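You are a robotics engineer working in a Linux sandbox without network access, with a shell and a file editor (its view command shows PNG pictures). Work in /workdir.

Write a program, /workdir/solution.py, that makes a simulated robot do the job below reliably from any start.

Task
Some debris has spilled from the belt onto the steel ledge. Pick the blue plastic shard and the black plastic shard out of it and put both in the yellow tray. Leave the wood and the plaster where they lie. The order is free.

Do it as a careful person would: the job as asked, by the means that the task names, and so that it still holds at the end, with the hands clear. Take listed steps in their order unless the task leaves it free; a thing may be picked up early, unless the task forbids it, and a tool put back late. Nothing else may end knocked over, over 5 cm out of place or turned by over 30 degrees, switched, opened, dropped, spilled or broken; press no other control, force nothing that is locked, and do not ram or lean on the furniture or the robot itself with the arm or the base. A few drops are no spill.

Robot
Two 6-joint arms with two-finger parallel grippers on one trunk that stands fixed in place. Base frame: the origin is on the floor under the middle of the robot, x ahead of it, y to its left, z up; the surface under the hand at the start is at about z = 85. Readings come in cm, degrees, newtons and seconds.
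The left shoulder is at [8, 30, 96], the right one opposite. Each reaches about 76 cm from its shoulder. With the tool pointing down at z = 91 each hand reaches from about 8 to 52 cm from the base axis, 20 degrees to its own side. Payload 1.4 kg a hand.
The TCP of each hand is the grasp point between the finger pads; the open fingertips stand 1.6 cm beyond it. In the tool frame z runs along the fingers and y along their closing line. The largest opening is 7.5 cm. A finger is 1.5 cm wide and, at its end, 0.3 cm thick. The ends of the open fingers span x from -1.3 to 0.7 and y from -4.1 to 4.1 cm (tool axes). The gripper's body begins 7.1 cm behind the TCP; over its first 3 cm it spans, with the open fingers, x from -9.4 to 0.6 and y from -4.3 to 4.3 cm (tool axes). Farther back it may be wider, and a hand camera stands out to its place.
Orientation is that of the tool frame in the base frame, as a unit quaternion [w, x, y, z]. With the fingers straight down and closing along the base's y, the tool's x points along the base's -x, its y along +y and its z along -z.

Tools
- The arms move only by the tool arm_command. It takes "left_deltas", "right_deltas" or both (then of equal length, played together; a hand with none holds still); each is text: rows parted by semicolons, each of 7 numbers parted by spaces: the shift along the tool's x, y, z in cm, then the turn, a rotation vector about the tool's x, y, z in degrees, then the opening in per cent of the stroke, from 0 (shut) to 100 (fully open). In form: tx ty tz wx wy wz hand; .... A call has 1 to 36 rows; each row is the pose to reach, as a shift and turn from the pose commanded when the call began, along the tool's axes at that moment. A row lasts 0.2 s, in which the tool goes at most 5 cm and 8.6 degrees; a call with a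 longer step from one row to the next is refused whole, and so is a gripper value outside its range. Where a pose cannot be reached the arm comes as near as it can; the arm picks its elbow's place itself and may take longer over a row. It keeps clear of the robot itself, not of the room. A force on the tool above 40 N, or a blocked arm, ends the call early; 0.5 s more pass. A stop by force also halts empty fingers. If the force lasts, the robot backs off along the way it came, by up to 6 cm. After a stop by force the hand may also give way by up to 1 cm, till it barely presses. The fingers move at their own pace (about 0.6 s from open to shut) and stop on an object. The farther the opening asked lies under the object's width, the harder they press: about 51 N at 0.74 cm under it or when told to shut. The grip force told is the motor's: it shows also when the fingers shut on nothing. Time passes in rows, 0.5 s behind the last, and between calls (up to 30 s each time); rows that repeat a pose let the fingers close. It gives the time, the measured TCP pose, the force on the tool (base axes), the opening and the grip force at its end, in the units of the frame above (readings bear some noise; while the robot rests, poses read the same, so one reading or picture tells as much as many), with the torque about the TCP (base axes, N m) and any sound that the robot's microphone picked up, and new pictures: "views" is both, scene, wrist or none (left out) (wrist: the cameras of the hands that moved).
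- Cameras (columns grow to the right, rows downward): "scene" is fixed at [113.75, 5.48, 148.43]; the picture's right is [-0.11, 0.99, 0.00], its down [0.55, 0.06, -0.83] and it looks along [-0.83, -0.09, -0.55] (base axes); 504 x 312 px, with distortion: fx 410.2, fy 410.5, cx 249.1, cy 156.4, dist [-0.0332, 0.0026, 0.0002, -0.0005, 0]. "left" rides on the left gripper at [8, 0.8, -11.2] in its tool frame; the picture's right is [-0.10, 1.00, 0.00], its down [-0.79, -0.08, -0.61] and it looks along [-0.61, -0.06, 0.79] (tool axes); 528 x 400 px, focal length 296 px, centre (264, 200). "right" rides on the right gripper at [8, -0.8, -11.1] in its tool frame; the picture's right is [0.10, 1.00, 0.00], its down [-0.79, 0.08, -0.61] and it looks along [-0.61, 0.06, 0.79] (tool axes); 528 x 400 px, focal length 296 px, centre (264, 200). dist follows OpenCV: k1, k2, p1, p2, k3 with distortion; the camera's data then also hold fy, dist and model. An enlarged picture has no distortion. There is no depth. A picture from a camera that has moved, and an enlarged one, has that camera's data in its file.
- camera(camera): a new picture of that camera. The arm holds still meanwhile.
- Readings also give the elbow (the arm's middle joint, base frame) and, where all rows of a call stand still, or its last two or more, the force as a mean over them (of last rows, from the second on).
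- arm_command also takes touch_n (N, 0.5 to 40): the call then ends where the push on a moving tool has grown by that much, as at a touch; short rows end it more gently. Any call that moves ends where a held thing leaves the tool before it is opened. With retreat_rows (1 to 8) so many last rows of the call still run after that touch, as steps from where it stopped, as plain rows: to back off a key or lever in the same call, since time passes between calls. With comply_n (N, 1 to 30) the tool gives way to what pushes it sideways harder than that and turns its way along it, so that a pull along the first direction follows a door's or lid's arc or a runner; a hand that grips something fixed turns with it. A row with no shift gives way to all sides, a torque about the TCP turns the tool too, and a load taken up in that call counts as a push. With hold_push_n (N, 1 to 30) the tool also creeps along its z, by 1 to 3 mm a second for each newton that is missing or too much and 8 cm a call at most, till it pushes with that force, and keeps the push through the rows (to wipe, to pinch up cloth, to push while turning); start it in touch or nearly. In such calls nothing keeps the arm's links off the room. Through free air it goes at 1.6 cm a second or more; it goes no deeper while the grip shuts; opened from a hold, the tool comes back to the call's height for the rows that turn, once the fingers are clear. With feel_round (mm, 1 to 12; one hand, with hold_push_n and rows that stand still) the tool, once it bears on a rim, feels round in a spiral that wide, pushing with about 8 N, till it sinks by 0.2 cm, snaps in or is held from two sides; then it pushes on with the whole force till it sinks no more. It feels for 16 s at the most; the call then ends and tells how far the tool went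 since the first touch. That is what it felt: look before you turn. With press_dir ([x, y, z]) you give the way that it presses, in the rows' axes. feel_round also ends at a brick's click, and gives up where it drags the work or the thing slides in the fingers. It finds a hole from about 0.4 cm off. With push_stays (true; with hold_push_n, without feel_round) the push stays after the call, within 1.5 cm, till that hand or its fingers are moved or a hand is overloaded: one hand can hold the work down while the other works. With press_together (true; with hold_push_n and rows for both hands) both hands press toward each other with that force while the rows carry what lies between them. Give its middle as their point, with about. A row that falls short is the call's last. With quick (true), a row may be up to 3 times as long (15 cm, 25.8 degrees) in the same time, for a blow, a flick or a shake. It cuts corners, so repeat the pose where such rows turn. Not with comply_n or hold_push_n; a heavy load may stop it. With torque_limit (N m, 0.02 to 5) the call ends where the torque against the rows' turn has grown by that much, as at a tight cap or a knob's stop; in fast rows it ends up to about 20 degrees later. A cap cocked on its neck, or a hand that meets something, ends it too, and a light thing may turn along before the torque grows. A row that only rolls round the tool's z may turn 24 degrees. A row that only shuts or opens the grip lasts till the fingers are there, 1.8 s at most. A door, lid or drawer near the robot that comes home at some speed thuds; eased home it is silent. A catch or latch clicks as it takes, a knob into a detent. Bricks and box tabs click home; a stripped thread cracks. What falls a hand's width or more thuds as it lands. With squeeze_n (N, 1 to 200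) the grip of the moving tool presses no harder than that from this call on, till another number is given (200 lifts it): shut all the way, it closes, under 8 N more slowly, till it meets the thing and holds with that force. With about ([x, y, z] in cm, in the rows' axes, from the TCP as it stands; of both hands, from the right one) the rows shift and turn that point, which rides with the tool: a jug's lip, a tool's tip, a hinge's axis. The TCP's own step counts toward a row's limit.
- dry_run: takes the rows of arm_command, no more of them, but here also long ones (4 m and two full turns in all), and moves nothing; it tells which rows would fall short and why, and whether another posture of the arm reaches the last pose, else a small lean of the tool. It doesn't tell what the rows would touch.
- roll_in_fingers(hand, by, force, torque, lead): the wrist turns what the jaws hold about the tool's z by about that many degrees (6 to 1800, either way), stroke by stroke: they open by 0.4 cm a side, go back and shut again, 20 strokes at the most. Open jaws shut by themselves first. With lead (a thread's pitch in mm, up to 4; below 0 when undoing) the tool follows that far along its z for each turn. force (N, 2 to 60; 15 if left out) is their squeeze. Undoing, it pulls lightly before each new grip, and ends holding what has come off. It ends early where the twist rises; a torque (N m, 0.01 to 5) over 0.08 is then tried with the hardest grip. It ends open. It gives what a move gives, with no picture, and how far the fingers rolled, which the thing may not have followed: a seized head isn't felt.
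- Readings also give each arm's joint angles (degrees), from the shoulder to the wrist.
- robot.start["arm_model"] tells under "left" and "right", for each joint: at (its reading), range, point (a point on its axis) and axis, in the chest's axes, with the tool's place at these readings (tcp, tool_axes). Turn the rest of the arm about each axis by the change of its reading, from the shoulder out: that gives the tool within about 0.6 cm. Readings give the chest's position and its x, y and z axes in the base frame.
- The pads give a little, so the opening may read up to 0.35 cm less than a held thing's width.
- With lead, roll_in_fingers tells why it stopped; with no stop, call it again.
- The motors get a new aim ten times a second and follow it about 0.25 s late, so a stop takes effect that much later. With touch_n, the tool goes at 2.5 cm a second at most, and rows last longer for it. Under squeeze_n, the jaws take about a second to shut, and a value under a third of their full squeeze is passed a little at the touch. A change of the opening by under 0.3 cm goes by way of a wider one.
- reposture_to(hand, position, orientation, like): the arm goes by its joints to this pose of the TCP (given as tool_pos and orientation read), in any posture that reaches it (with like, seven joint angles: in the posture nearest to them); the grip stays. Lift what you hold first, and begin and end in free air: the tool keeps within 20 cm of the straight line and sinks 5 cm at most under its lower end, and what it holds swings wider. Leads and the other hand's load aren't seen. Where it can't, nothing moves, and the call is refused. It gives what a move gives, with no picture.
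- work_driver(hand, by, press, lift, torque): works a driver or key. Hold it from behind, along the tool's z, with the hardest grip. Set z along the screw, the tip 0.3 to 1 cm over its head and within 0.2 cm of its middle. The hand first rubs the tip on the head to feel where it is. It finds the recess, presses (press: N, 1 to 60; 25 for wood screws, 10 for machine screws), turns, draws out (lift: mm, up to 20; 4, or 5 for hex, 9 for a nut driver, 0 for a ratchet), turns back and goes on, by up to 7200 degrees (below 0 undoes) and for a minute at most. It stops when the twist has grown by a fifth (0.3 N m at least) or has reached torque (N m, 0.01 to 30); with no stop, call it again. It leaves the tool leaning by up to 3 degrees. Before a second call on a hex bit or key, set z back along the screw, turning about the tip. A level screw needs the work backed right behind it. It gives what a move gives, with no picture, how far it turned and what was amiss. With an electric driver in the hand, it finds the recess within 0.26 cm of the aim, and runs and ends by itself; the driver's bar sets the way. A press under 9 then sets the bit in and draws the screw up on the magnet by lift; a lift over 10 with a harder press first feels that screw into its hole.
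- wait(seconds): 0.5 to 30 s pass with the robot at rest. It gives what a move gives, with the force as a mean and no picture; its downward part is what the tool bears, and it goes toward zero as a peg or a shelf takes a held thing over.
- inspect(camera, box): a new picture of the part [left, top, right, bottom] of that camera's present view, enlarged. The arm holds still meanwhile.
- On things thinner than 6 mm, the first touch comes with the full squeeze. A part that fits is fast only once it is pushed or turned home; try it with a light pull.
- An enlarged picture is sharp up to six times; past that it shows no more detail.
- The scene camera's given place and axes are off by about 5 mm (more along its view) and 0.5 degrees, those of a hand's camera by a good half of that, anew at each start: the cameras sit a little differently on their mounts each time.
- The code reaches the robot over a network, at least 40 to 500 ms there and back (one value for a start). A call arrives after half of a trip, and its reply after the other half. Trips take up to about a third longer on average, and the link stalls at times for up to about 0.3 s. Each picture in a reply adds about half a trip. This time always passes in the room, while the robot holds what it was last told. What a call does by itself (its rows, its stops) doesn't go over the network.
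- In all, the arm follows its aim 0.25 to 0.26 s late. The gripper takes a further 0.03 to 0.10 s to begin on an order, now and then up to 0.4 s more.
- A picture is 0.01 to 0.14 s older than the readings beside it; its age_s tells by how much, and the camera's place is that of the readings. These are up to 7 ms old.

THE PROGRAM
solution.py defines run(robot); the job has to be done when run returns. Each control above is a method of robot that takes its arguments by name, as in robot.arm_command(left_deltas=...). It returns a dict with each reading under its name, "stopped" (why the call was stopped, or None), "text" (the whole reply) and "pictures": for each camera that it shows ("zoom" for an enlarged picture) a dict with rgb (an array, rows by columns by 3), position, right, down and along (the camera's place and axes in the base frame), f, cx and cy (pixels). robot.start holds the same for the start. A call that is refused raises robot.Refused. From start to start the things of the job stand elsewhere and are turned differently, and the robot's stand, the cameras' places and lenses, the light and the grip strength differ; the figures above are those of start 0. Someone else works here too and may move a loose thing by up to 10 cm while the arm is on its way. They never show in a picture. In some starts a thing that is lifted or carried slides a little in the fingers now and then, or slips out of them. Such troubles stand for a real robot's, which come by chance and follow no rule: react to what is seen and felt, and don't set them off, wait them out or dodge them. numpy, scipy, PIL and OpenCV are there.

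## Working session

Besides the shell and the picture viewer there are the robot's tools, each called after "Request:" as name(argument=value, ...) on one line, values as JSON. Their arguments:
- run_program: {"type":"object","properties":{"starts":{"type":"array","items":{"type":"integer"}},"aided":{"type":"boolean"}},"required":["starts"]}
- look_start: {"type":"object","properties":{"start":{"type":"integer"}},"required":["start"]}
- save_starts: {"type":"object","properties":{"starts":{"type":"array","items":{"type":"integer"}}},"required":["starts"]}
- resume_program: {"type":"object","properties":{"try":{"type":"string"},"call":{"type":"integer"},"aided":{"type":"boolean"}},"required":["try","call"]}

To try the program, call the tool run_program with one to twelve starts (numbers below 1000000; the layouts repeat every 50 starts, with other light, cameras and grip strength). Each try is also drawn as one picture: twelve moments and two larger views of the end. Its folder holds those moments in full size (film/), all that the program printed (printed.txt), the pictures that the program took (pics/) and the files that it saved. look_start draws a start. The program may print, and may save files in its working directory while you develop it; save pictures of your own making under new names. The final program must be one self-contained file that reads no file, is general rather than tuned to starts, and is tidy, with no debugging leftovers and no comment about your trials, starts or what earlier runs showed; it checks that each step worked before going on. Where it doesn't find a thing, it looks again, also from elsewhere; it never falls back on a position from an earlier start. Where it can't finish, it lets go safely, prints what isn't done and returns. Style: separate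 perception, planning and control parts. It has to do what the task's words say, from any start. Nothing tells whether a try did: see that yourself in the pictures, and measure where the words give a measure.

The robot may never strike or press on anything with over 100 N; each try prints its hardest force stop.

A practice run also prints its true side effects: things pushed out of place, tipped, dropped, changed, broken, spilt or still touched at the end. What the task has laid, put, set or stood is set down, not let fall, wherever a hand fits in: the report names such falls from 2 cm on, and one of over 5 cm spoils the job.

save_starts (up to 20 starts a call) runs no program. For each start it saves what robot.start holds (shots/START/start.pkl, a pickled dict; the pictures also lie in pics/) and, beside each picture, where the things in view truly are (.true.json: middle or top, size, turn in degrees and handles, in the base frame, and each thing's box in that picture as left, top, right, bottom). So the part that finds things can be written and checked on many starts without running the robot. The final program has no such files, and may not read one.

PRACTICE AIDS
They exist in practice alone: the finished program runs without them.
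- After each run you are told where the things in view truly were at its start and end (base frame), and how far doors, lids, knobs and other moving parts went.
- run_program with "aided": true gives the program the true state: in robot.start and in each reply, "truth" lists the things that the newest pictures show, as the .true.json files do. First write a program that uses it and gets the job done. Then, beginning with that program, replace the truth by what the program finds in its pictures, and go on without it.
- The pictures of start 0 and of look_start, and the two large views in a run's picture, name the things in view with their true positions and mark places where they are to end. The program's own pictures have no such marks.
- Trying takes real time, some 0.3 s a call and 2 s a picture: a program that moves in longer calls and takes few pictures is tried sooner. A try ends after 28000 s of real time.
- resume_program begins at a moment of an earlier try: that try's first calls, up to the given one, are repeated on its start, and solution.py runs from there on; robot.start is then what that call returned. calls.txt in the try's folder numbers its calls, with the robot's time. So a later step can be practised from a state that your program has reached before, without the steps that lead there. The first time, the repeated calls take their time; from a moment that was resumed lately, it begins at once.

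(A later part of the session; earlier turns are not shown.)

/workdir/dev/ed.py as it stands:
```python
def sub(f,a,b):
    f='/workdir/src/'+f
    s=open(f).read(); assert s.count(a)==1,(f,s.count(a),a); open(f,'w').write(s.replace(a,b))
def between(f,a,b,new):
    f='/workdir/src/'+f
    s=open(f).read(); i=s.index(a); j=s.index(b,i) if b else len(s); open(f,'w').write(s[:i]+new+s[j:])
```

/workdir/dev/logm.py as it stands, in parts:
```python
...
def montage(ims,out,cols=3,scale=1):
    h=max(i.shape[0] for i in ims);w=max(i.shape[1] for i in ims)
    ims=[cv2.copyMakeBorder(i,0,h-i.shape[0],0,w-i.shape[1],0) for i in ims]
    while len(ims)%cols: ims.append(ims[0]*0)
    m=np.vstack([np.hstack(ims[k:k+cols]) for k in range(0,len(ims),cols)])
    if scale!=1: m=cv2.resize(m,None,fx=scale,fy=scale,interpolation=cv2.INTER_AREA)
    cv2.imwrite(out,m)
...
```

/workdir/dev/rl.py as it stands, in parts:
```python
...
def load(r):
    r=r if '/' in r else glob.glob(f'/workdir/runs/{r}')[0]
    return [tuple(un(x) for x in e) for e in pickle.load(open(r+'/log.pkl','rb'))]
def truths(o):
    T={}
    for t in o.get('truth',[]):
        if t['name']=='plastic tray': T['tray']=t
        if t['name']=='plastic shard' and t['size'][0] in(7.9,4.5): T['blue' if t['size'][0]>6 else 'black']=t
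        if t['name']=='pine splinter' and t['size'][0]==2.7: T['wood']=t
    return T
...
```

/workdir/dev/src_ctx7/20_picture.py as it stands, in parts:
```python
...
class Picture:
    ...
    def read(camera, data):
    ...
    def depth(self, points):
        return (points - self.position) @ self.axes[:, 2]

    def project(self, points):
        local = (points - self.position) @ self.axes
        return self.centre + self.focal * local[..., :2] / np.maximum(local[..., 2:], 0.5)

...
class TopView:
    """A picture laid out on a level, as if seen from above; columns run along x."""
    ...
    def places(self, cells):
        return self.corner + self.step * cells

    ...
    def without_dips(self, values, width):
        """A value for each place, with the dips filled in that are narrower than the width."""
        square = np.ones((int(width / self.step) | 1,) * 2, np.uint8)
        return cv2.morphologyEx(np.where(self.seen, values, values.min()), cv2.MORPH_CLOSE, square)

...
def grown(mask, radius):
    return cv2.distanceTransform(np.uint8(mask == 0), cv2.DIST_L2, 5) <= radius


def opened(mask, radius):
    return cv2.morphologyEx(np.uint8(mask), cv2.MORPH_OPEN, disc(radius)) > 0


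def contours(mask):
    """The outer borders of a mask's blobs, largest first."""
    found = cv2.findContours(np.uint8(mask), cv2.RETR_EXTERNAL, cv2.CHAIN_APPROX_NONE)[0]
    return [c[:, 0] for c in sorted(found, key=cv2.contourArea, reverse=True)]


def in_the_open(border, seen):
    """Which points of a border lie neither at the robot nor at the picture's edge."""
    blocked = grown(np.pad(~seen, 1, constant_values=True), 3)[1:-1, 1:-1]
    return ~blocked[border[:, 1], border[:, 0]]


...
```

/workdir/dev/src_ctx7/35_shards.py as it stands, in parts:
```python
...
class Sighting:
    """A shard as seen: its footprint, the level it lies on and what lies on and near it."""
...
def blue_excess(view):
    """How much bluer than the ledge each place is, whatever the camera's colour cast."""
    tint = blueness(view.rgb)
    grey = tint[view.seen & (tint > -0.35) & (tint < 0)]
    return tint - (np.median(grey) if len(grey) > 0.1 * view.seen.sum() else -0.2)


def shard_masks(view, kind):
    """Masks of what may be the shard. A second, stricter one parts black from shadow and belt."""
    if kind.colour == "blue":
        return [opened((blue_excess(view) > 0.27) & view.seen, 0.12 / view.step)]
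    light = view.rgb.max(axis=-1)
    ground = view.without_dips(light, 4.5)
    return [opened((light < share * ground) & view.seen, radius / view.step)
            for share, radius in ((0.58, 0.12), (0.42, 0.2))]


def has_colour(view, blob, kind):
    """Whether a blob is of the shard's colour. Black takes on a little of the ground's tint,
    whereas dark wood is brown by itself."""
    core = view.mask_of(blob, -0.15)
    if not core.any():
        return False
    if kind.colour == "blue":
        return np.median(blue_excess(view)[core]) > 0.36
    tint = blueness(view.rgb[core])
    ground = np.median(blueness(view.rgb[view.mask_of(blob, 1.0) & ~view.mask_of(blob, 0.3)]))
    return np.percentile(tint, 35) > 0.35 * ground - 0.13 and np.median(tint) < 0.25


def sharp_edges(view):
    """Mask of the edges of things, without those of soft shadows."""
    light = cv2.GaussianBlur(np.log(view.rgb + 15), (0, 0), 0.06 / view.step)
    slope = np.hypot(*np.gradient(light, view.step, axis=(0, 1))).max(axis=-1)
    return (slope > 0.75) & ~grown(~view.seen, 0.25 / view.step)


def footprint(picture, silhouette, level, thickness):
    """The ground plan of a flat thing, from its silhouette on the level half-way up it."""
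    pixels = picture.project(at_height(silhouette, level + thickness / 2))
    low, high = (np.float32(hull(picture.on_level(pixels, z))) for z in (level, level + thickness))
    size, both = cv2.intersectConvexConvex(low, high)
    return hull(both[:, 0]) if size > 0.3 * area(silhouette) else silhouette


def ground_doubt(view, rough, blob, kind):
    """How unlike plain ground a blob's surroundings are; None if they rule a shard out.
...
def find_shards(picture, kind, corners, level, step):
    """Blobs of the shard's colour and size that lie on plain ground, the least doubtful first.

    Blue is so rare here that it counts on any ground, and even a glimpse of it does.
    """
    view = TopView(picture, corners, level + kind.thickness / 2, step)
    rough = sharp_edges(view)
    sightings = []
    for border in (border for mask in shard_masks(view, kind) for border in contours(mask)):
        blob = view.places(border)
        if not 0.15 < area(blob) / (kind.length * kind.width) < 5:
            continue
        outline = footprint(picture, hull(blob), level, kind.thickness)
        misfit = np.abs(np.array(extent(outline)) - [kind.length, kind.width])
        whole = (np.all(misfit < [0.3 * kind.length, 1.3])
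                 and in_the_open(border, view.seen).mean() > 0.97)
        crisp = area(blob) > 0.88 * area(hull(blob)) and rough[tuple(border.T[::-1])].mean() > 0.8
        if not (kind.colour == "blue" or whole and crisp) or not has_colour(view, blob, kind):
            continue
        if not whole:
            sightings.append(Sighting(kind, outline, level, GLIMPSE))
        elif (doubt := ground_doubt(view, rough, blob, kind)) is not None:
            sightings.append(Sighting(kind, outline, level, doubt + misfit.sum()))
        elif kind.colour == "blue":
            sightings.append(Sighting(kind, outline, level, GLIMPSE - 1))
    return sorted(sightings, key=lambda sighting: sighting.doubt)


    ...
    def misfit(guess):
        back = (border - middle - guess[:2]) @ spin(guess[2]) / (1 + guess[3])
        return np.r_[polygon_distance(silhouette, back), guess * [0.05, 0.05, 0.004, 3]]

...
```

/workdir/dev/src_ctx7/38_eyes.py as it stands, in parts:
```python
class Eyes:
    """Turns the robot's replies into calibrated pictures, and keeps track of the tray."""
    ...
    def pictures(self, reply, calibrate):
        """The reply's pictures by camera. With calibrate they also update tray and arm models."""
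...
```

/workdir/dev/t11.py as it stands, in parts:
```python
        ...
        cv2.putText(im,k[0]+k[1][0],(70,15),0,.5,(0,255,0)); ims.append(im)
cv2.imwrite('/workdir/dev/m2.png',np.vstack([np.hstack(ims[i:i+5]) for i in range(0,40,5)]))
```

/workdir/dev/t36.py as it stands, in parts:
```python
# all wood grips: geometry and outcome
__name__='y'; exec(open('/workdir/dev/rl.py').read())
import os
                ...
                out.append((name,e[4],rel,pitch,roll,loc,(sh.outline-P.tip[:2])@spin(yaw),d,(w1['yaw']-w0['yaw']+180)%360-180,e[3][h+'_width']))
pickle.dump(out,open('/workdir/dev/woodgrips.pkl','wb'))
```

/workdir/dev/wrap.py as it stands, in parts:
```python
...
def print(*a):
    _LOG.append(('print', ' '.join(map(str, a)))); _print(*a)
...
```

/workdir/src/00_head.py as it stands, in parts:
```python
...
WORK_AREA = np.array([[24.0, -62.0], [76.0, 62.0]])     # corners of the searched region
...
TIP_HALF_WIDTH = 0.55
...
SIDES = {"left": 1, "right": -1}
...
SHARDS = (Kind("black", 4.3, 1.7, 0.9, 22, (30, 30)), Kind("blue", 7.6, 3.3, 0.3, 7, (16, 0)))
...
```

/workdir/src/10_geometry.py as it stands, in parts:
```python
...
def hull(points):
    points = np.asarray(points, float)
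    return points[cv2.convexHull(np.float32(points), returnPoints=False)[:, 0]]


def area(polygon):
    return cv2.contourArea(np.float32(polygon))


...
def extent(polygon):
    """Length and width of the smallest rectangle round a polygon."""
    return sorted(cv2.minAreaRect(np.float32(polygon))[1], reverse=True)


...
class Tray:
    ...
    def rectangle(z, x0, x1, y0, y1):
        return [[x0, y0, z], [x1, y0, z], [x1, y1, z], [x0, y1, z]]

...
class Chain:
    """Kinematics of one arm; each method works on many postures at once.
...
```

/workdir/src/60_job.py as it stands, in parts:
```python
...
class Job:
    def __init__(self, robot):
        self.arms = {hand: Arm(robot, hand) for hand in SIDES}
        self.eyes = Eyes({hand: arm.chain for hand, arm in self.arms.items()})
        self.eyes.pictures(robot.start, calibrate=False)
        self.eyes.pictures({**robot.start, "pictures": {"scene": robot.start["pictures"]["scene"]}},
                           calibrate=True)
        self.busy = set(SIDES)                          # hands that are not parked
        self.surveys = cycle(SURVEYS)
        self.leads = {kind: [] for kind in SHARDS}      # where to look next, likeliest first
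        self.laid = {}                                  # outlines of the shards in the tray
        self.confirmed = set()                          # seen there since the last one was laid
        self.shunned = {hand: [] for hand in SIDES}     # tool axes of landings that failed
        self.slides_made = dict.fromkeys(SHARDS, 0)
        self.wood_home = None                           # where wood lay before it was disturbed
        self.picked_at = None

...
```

View /workdir/dev/m1.png

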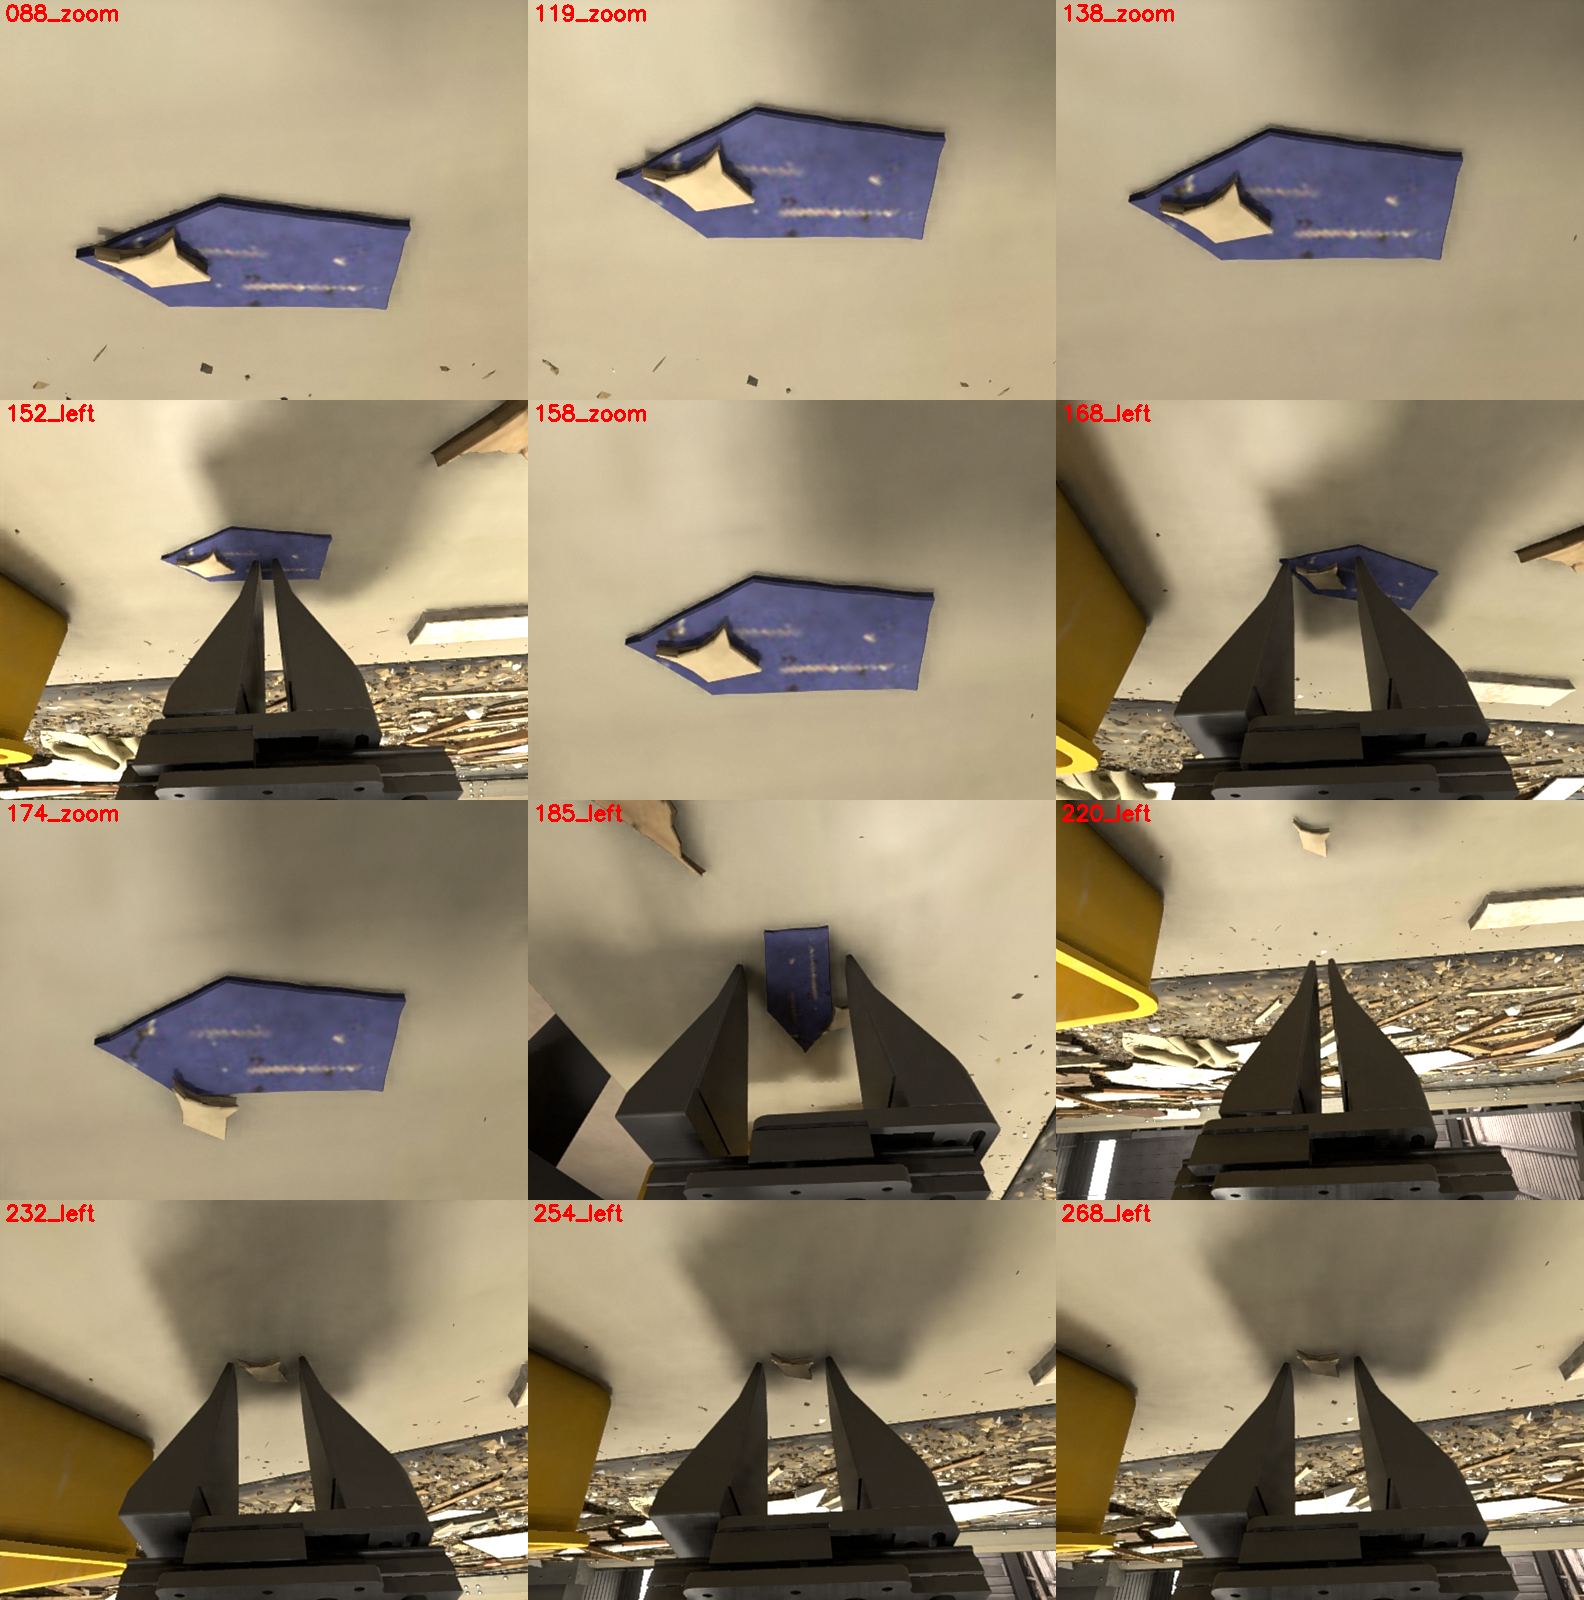

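```bash
cd /workdir && cat > dev/t37.py <<'E'
__name__='y'; exec(open('/workdir/dev/rl.py').read())
G=pickle.load(open('/workdir/dev/woodgrips.pkl','rb')); ims=[]
for name,n,rel,pitch,roll,loc,outl,d,a,w in G:
    im=np.full((170,170,3),255,np.uint8); S=45
    mid=TIP_HALF_WIDTH*np.clip(4*np.sin(np.radians(pitch)),-1,1)
    P=lambda p:np.int32(np.c_[85+S*(p[:,0]-mid),85-S*p[:,1]])
    cv2.polylines(im,[P(outl)],True,(255,120,0),1); cv2.polylines(im,[P(loc)],True,(0,0,255),1); cv2.polylines(im,[P(hull(loc))],True,(0,160,0),1)
    for x in(-.55,.55): cv2.line(im,(int(85+S*x),20),(int(85+S*x),150),(0,0,0),1)
    cv2.putText(im,f'{name[:3]}_{name[9:]} p{pitch:.0f} d{d[0]:.1f} a{a:.0f}',(2,12),0,.38,(0,0,255) if w<1 else (0,0,0),1); cv2.rectangle(im,(0,0),(169,169),(200,200,200)); ims.append(im)
montage(ims,'/workdir/dev/m1.png',10)
E
python3 dev/t37.py
cat > dev/t38.py <<'E'
# why is the black shard rejected
__name__='y'; exec(open('/workdir/dev/rl.py').read())
L=load(sys.argv[1]); eyes=Eyes({h:Chain(L[0][3],h) for h in SIDES}); kind=SHARDS[0]; c=np.array(truths(L[0][3])['black']['centre']); ims=[]
for e in L:
    if e[0]!='call' or not e[3].get('pictures') or e[4]>int(sys.argv[2]) or 'zoom' in e[3]['pictures']: continue
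    for cam,p in eyes.pictures(e[3],e[4]>0).items():
        px=p.project(c)
        if not((px>5).all() and (px<np.array(p.rgb.shape[1::-1])-5).all() and not p.hidden[int(px[1]),int(px[0])] and p.depth(c)>2): continue
        view=TopView(p,WORK_AREA,85.45,.1); rough=sharp_edges(view); s=f'{e[4]} {cam}: '
        ij=np.int32((c[:2]-view.corner)/.1); im=np.uint8(view.rgb[...,::-1]).copy()
        for m,mask in enumerate(shard_masks(view,kind)):
            cv2.drawContours(im,[b[:,None] for b in contours(mask)],-1,((0,255,0),(0,0,255))[m],1)
            for border in contours(mask):
                blob=view.places(border)
                if len(blob)<5 or np.linalg.norm(blob-c[:2],axis=1).min()>2.5: continue
                s+=f' [m{m} area {area(blob)/(kind.length*kind.width):.1f}'
                if .15<area(blob)/(kind.length*kind.width)<5:
                    o=footprint(p,hull(blob),85,kind.thickness)
                    s+=f' ext{np.round(extent(o),1)} open{in_the_open(border,view.seen).mean():.2f} cvx{area(blob)/area(hull(blob)):.2f} rough{rough[tuple(border.T[::-1])].mean():.2f} col{has_colour(view,blob,kind)} g{ground_doubt(view,rough,blob,kind)}'
                s+=']'
        print(s); im=cv2.resize(im[ij[1]-60:ij[1]+60,ij[0]-60:ij[0]+60],None,fx=2,fy=2); cv2.putText(im,f'{e[4]} {cam}',(3,14),0,.5,(0,255,255)); ims.append(im)
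montage(ims,'/workdir/dev/m2.png',6)
E
python3 dev/t38.py 031_start35 44
```

```text
0 scene:  [m0 area 10.1] [m1 area 1.1 ext[4.2 1.8] open1.00 cvx0.84 rough0.85 colTrue g2.013074186508716]
5 scene:  [m0 area 14.9] [m1 area 1.1 ext[4.3 1.9] open1.00 cvx0.85 rough0.82 colTrue g1.9748270553102334] [m1 area 0.0]
7 scene:  [m0 area 10.2] [m1 area 1.1 ext[4.3 1.9] open1.00 cvx0.85 rough0.81 colTrue g1.9684432907074485]
9 scene:  [m0 area 10.3] [m1 area 1.1 ext[4.3 1.8] open1.00 cvx0.85 rough0.83 colTrue g1.9927592706363837]
12 scene:  [m0 area 10.2] [m1 area 1.1 ext[4.3 1.9] open1.00 cvx0.84 rough0.83 colTrue g2.0119194910788107]
12 right:  [m0 area 2.3 ext[7.2 2.2] open1.00 cvx0.75 rough0.57 colTrue g1.496229458512128] [m1 area 1.4 ext[4.4 1.4] open1.00 cvx0.86 rough0.72 colTrue g1.6845859378850436]
14 scene:  [m0 area 10.2] [m1 area 1.1 ext[4.3 1.9] open1.00 cvx0.85 rough0.83 colTrue g2.0351236823769483]
16 scene:  [m0 area 10.2] [m1 area 1.1 ext[4.3 1.9] open1.00 cvx0.84 rough0.82 colTrue g1.9940500222346964]
19 scene:  [m0 area 10.2] [m1 area 1.1 ext[4.3 1.8] open1.00 cvx0.86 rough0.83 colTrue g2.00921781019908]
19 left: 
21 scene:  [m0 area 10.4] [m1 area 1.1 ext[4.4 1.9] open1.00 cvx0.84 rough0.83 colTrue g1.9715650554699489]
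23 scene:  [m0 area 10.2] [m1 area 1.1 ext[4.4 1.9] open1.00 cvx0.84 rough0.84 colTrue g1.9927702251967014]
26 scene:  [m0 area 10.1] [m1 area 1.1 ext[4.4 1.9] open1.00 cvx0.83 rough0.83 colTrue g1.9962723712856671]
26 right:  [m0 area 11.9] [m1 area 1.8 ext[6.9 2.4] open1.00 cvx0.70 rough0.70 colTrue g2.0500501736362877]
28 scene:  [m0 area 9.7] [m1 area 1.1 ext[4.3 1.9] open1.00 cvx0.84 rough0.84 colTrue g2.000121442542919]
28 right:  [m0 area 4.2 ext[14.2  3.4] open1.00 cvx0.55 rough0.54 colTrue g1.520304179584052] [m1 area 1.5 ext[4.6 1.4] open1.00 cvx0.88 rough0.72 colTrue g1.7645241859541698]
30 scene:  [m0 area 10.3] [m1 area 1.1 ext[4.4 1.9] open1.00 cvx0.84 rough0.85 colTrue g1.9948395105769365]
33 scene:  [m0 area 10.2] [m1 area 1.1 ext[4.4 1.9] open1.00 cvx0.84 rough0.83 colTrue g2.006400056284276]
35 scene:  [m0 area 10.1] [m1 area 1.1 ext[4.4 1.9] open1.00 cvx0.84 rough0.83 colTrue g2.0031150313729773]
37 scene:  [m0 area 10.4] [m1 area 1.1 ext[4.4 1.9] open1.00 cvx0.85 rough0.83 colTrue g2.002752217317956]
37 left: 
40 scene:  [m0 area 10.3] [m1 area 1.1 ext[4.4 1.9] open1.00 cvx0.84 rough0.81 colTrue g1.984083073559781] [m1 area 0.0]
40 right: 
42 scene:  [m0 area 10.1] [m1 area 1.1 ext[4.3 1.8] open1.00 cvx0.84 rough0.82 colTrue g2.003810878614733]
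42 right:  [m0 area 11.5] [m1 area 1.6 ext[5.6 1.8] open1.00 cvx0.82 rough0.74 colTrue g1.8607331980083415]
44 scene:  [m0 area 10.3] [m1 area 1.1 ext[4.4 1.9] open1.00 cvx0.84 rough0.84 colTrue g2.003164545447816]
44 right:  [m0 area 0.4 ext[2.5 2.1] open1.00 cvx0.71 rough0.54 colTrue gNone] [m1 area 0.0]
```

View /workdir/dev/m1.png

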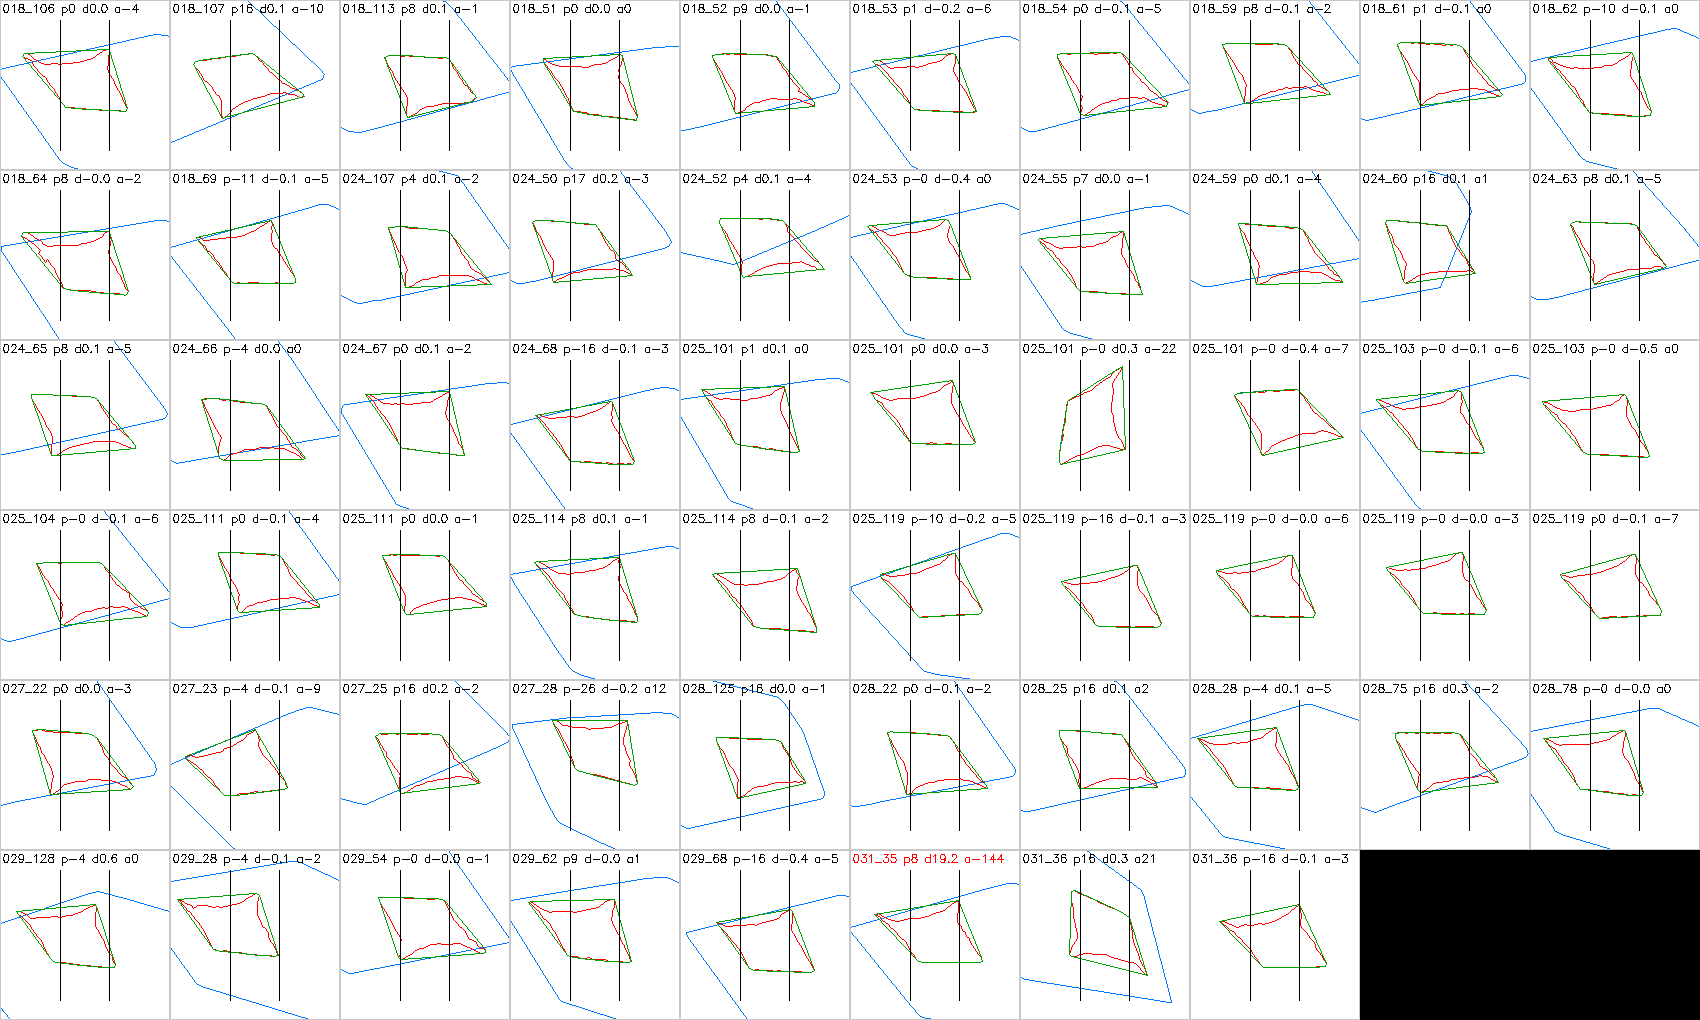

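View /workdir/dev/m2.png

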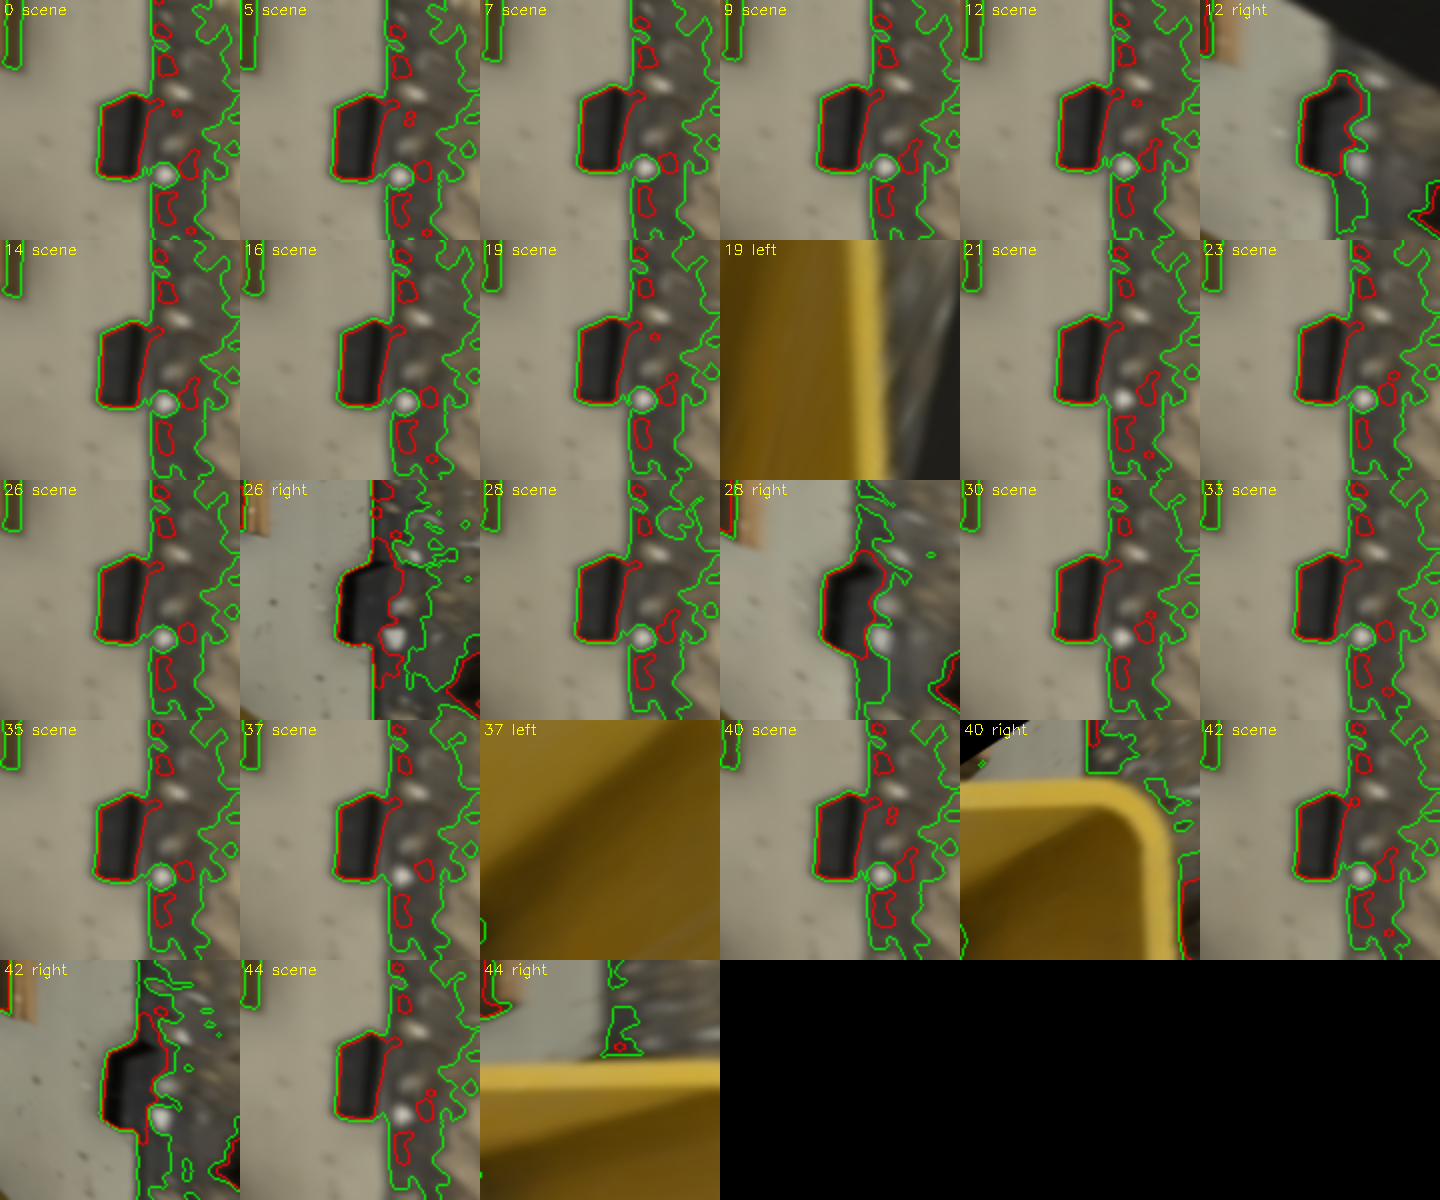

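```bash
cd /workdir && ls dev/set | tr '\n' ' '; python3 dev/t14.py > /tmp/reg_old.txt 2>&1; cat > /tmp/e3.py <<'E'
exec(open('/workdir/dev/ed.py').read())
between('35_shards.py','def shard_masks','def has_colour','''def shard_masks(view, kind):
    """Masks of what may be the shard. The stricter ones part black from shadow and belt."""
    if kind.colour == "blue":
        return [opened((blue_excess(view) > 0.27) & view.seen, 0.12 / view.step)]
    light = view.rgb.max(axis=-1)
    ground = view.without_dips(light, 4.5)
    dim, *darker = [(light < share * ground) & view.seen for share in (0.58, 0.44, 0.38, 0.32)]
    return [opened(dim, 0.12 / view.step),
            *(dark & grown(opened(dark, 0.55 / view.step), 0.2 / view.step) for dark in darker)]


''')
sub('35_shards.py','''        crisp = area(blob) > 0.88 * area(hull(blob)) and rough[tuple(border.T[::-1])].mean() > 0.8
''','''        blurred = 1 - rough[tuple(border.T[::-1])].mean()
        crisp = area(blob) > 0.88 * area(hull(blob)) and blurred < 0.4
''')
sub('35_shards.py','''            sightings.append(Sighting(kind, outline, level, doubt + misfit.sum()))
''','''            sightings.append(Sighting(kind, outline, level, doubt + misfit.sum() + 4 * blurred))
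''')
E
python3 /tmp/e3.py; python3 dev/t14.py > /tmp/reg_new.txt 2>&1; for f in old new; do echo $f black miss $(grep black /tmp/reg_$f.txt | grep -o MISS | wc -l) false $(grep black /tmp/reg_$f.txt | grep -o '\[[a-zE][0-9]' | wc -l) blue miss $(grep blue /tmp/reg_$f.txt | grep -o MISS | wc -l); done; grep black /tmp/reg_new.txt | cut -c1-250;  python3 dev/t38.py 031_start35 44 | grep right | cut -c1-400
```

```text
008_start4.pkl 013_start10.pkl 013_start15.pkl 013_start16.pkl 013_start18.pkl 013_start8.pkl old black miss 28 false 2 blue miss 1
new black miss 22 false 22 blue miss 1
/008_start4 black  s3:0.6 s5:0.6 s7:0.7 s10:0.6 r10:0.5 s12:0.6 r12:MISS s14:0.6 r14:0.4 s16:1.0 E16:1.0 s45:1.5 E45:0.7 s49:1.2 s51:1.3 s53:1.2 s76:1.2 s78:1.2 s80:1.1 s102:1.5 E102:0.7 s105:1.1 E105:0.6
013_start10 black  s3:0.6 [s3 [ 34. -14.]:1.5] [s3 [ 34. -14.]:1.8] s5:0.6 [s5 [ 34. -14.]:1.7] [s5 [ 34. -14.]:1.8] s7:0.6 [s7 [ 34. -14.]:1.4] [s7 [ 34. -14.]:1.9] s10:0.6 [s10 [ 34. -15.]:1.5] [s10 [ 34. -15.]:1.7] r10:0.3 s12:0.6 [s12 [ 34. -14.]
013_start15 black  r10:1.1 r14:0.8 E16:1.1 E43:0.6 s47:MISS s73:MISS s78:MISS s83:MISS s88:MISS s93:MISS s98:MISS s103:MISS s108:MISS
013_start16 black  s3:0.7 s5:0.6 s7:0.6 s10:0.6 r10:0.6 s12:0.6 s14:0.6 r14:0.4 s16:MISS E16:0.9 s24:MISS E24:1.0 s44:3.3 E44:0.5 s46:0.9 E46:0.6 s73:MISS E73:0.7 s77:MISS l77:0.7 s79:MISS s81:MISS l81:MISS r84:0.4 s86:MISS s88:MISS r88:0.8 s91:MISS 
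013_start18 black  s3:0.8 s5:0.8 s7:0.9 s10:0.8 s12:0.8 s14:0.8 s16:0.8 E16:2.0 s18:0.8 E18:2.1 s20:0.9 E20:2.1 s23:0.9 s25:0.8 s27:0.8 s30:0.8 r30:2.1 s32:0.8 r32:2.7 s34:0.8 s36:0.8 E36:2.0 s38:0.9 E38:2.1 s40:0.8 E40:2.0 s43:0.8 s45:0.8
/013_start8 black  s3:0.6 s5:0.6 s7:0.6 s10:0.6 r10:0.7 s12:0.6 r12:0.6 s14:0.6 r14:0.7 s16:0.9 E16:0.6 s41:1.8 E41:0.9 s45:1.5 s69:1.4 s94:1.8 E94:0.9 s98:1.4Traceback (most recent call last):
  File "/workdir/dev/t38.py", line 12, in <module>
    cv2.drawContours(im,[b[:,None] for b in contours(mask)],-1,((0,255,0),(0,0,255))[m],1)
                                                               ~~~~~~~~~~~~~~~~~~~~~^^^
IndexError: tuple index out of range
```

```bash
cd /workdir && sed -n '/^def shard_masks/,/^def has_colour/p' src/35_shards.py && grep -n blurred src/35_shards.py; grep black /tmp/reg_new.txt | grep -o '\[[a-zE][0-9]* \[[^]]*\]:[0-9.]*' | sort | uniq | head -30; echo; grep black /tmp/reg_old.txt | grep -o '\[[a-zE][0-9]* \[[^]]*\]:[0-9.]*'; sed -i 's/((0,255,0),(0,0,255))\[m\]/((0,255,0),(0,0,255),(255,0,0),(255,0,255))[m]/' dev/t38.py; python3 dev/t38.py 031_start35 44 | grep 'right\|^0 ' | cut -c1-420
```

```text
def shard_masks(view, kind):
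    """Masks of what may be the shard. The stricter ones part black from shadow and belt."""
    if kind.colour == "blue":
        return [opened((blue_excess(view) > 0.27) & view.seen, 0.12 / view.step)]
    light = view.rgb.max(axis=-1)
    ground = view.without_dips(light, 4.5)
    dim, *darker = [(light < share * ground) & view.seen for share in (0.58, 0.44, 0.38, 0.32)]
    return [opened(dim, 0.12 / view.step),
            *(dark & grown(opened(dark, 0.55 / view.step), 0.2 / view.step) for dark in darker)]


def has_colour(view, blob, kind):
111:        blurred = 1 - rough[tuple(border.T[::-1])].mean()
112:        crisp = area(blob) > 0.88 * area(hull(blob)) and blurred < 0.4
118:            sightings.append(Sighting(kind, outline, level, doubt + misfit.sum() + 4 * blurred))
[s10 [ 34. -15.]:1.5
[s10 [ 34. -15.]:1.7
[s111 [ 34. -14.]:1.4
[s111 [ 34. -14.]:1.9
[s114 [ 34. -14.]:1.8
[s114 [ 35. -14.]:1.4
[s12 [ 34. -14.]:1.5
[s12 [ 34. -14.]:1.6
[s14 [ 34. -14.]:1.4
[s14 [ 34. -14.]:1.8
[s3 [ 34. -14.]:1.5
[s3 [ 34. -14.]:1.8
[s45 [ 34. -14.]:1.5
[s45 [ 34. -14.]:1.7
[s5 [ 34. -14.]:1.7
[s5 [ 34. -14.]:1.8
[s65 [ 34. -14.]:1.4
[s65 [ 34. -14.]:1.9
[s7 [ 34. -14.]:1.4
[s7 [ 34. -14.]:1.9
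[s86 [ 34. -14.]:1.3
[s86 [ 34. -14.]:1.9

[r84 [ 65. -19.]:3.9
[r14 [ 66. -19.]:3.6
0 scene:  [m0 area 10.1] [m1 area 1.2 ext[4.1 1.7] open1.00 cvx0.92 rough0.84 colTrue g2.1387702688969257] [m2 area 1.0 ext[3.8 1.3] open1.00 cvx0.94 rough0.93 colTrue g2.170200835723292] [m3 area 0.7 ext[3.2 1. ] open1.00 cvx0.91 rough0.51 colTrue g2.2969066107246174]
12 right:  [m0 area 2.3 ext[7.2 2.2] open1.00 cvx0.75 rough0.57 colTrue g1.496229458512128] [m1 area 1.4 ext[4.4 1.5] open1.00 cvx0.89 rough0.77 colTrue g1.706897665431471] [m2 area 1.2 ext[4.1 1.2] open1.00 cvx0.88 rough0.60 colTrue g1.8482169682213816] [m3 area 0.8 ext[4.3 2.1] open1.00 cvx0.87 rough0.63 colTrue g2.1783988362970597]
26 right:  [m0 area 11.9] [m1 area 1.5 ext[4.7 2.2] open1.00 cvx0.89 rough0.82 colTrue g1.992383036681013] [m2 area 1.3 ext[4.5 1.8] open1.00 cvx0.88 rough0.76 colTrue g2.116619868333247] [m3 area 0.7 ext[2.8 1.5] open1.00 cvx0.85 rough0.51 colTrue g2.413521554282006]
28 right:  [m0 area 4.2 ext[14.2  3.4] open1.00 cvx0.55 rough0.54 colTrue g1.520304179584052] [m1 area 1.5 ext[4.6 1.4] open1.00 cvx0.88 rough0.73 colTrue g1.7450244672717456] [m2 area 1.3 ext[4.2 1.2] open1.00 cvx0.88 rough0.65 colTrue g1.912524355270227] [m3 area 0.9 ext[4.7 2.3] open1.00 cvx0.85 rough0.64 colTrue g2.2123028267992786]
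40 right: 
42 right:  [m0 area 11.5] [m1 area 1.6 ext[4.9 1.9] open1.00 cvx0.89 rough0.78 colTrue g1.8256741626525281] [m2 area 1.4 ext[4.4 1.5] open1.00 cvx0.91 rough0.73 colTrue g1.9748926293177145] [m3 area 1.0 ext[3.8 1.3] open1.00 cvx0.81 rough0.62 colTrue g2.208924082111272]
44 right:  [m0 area 0.4 ext[2.5 2.1] open1.00 cvx0.71 rough0.54 colTrue gNone]
```

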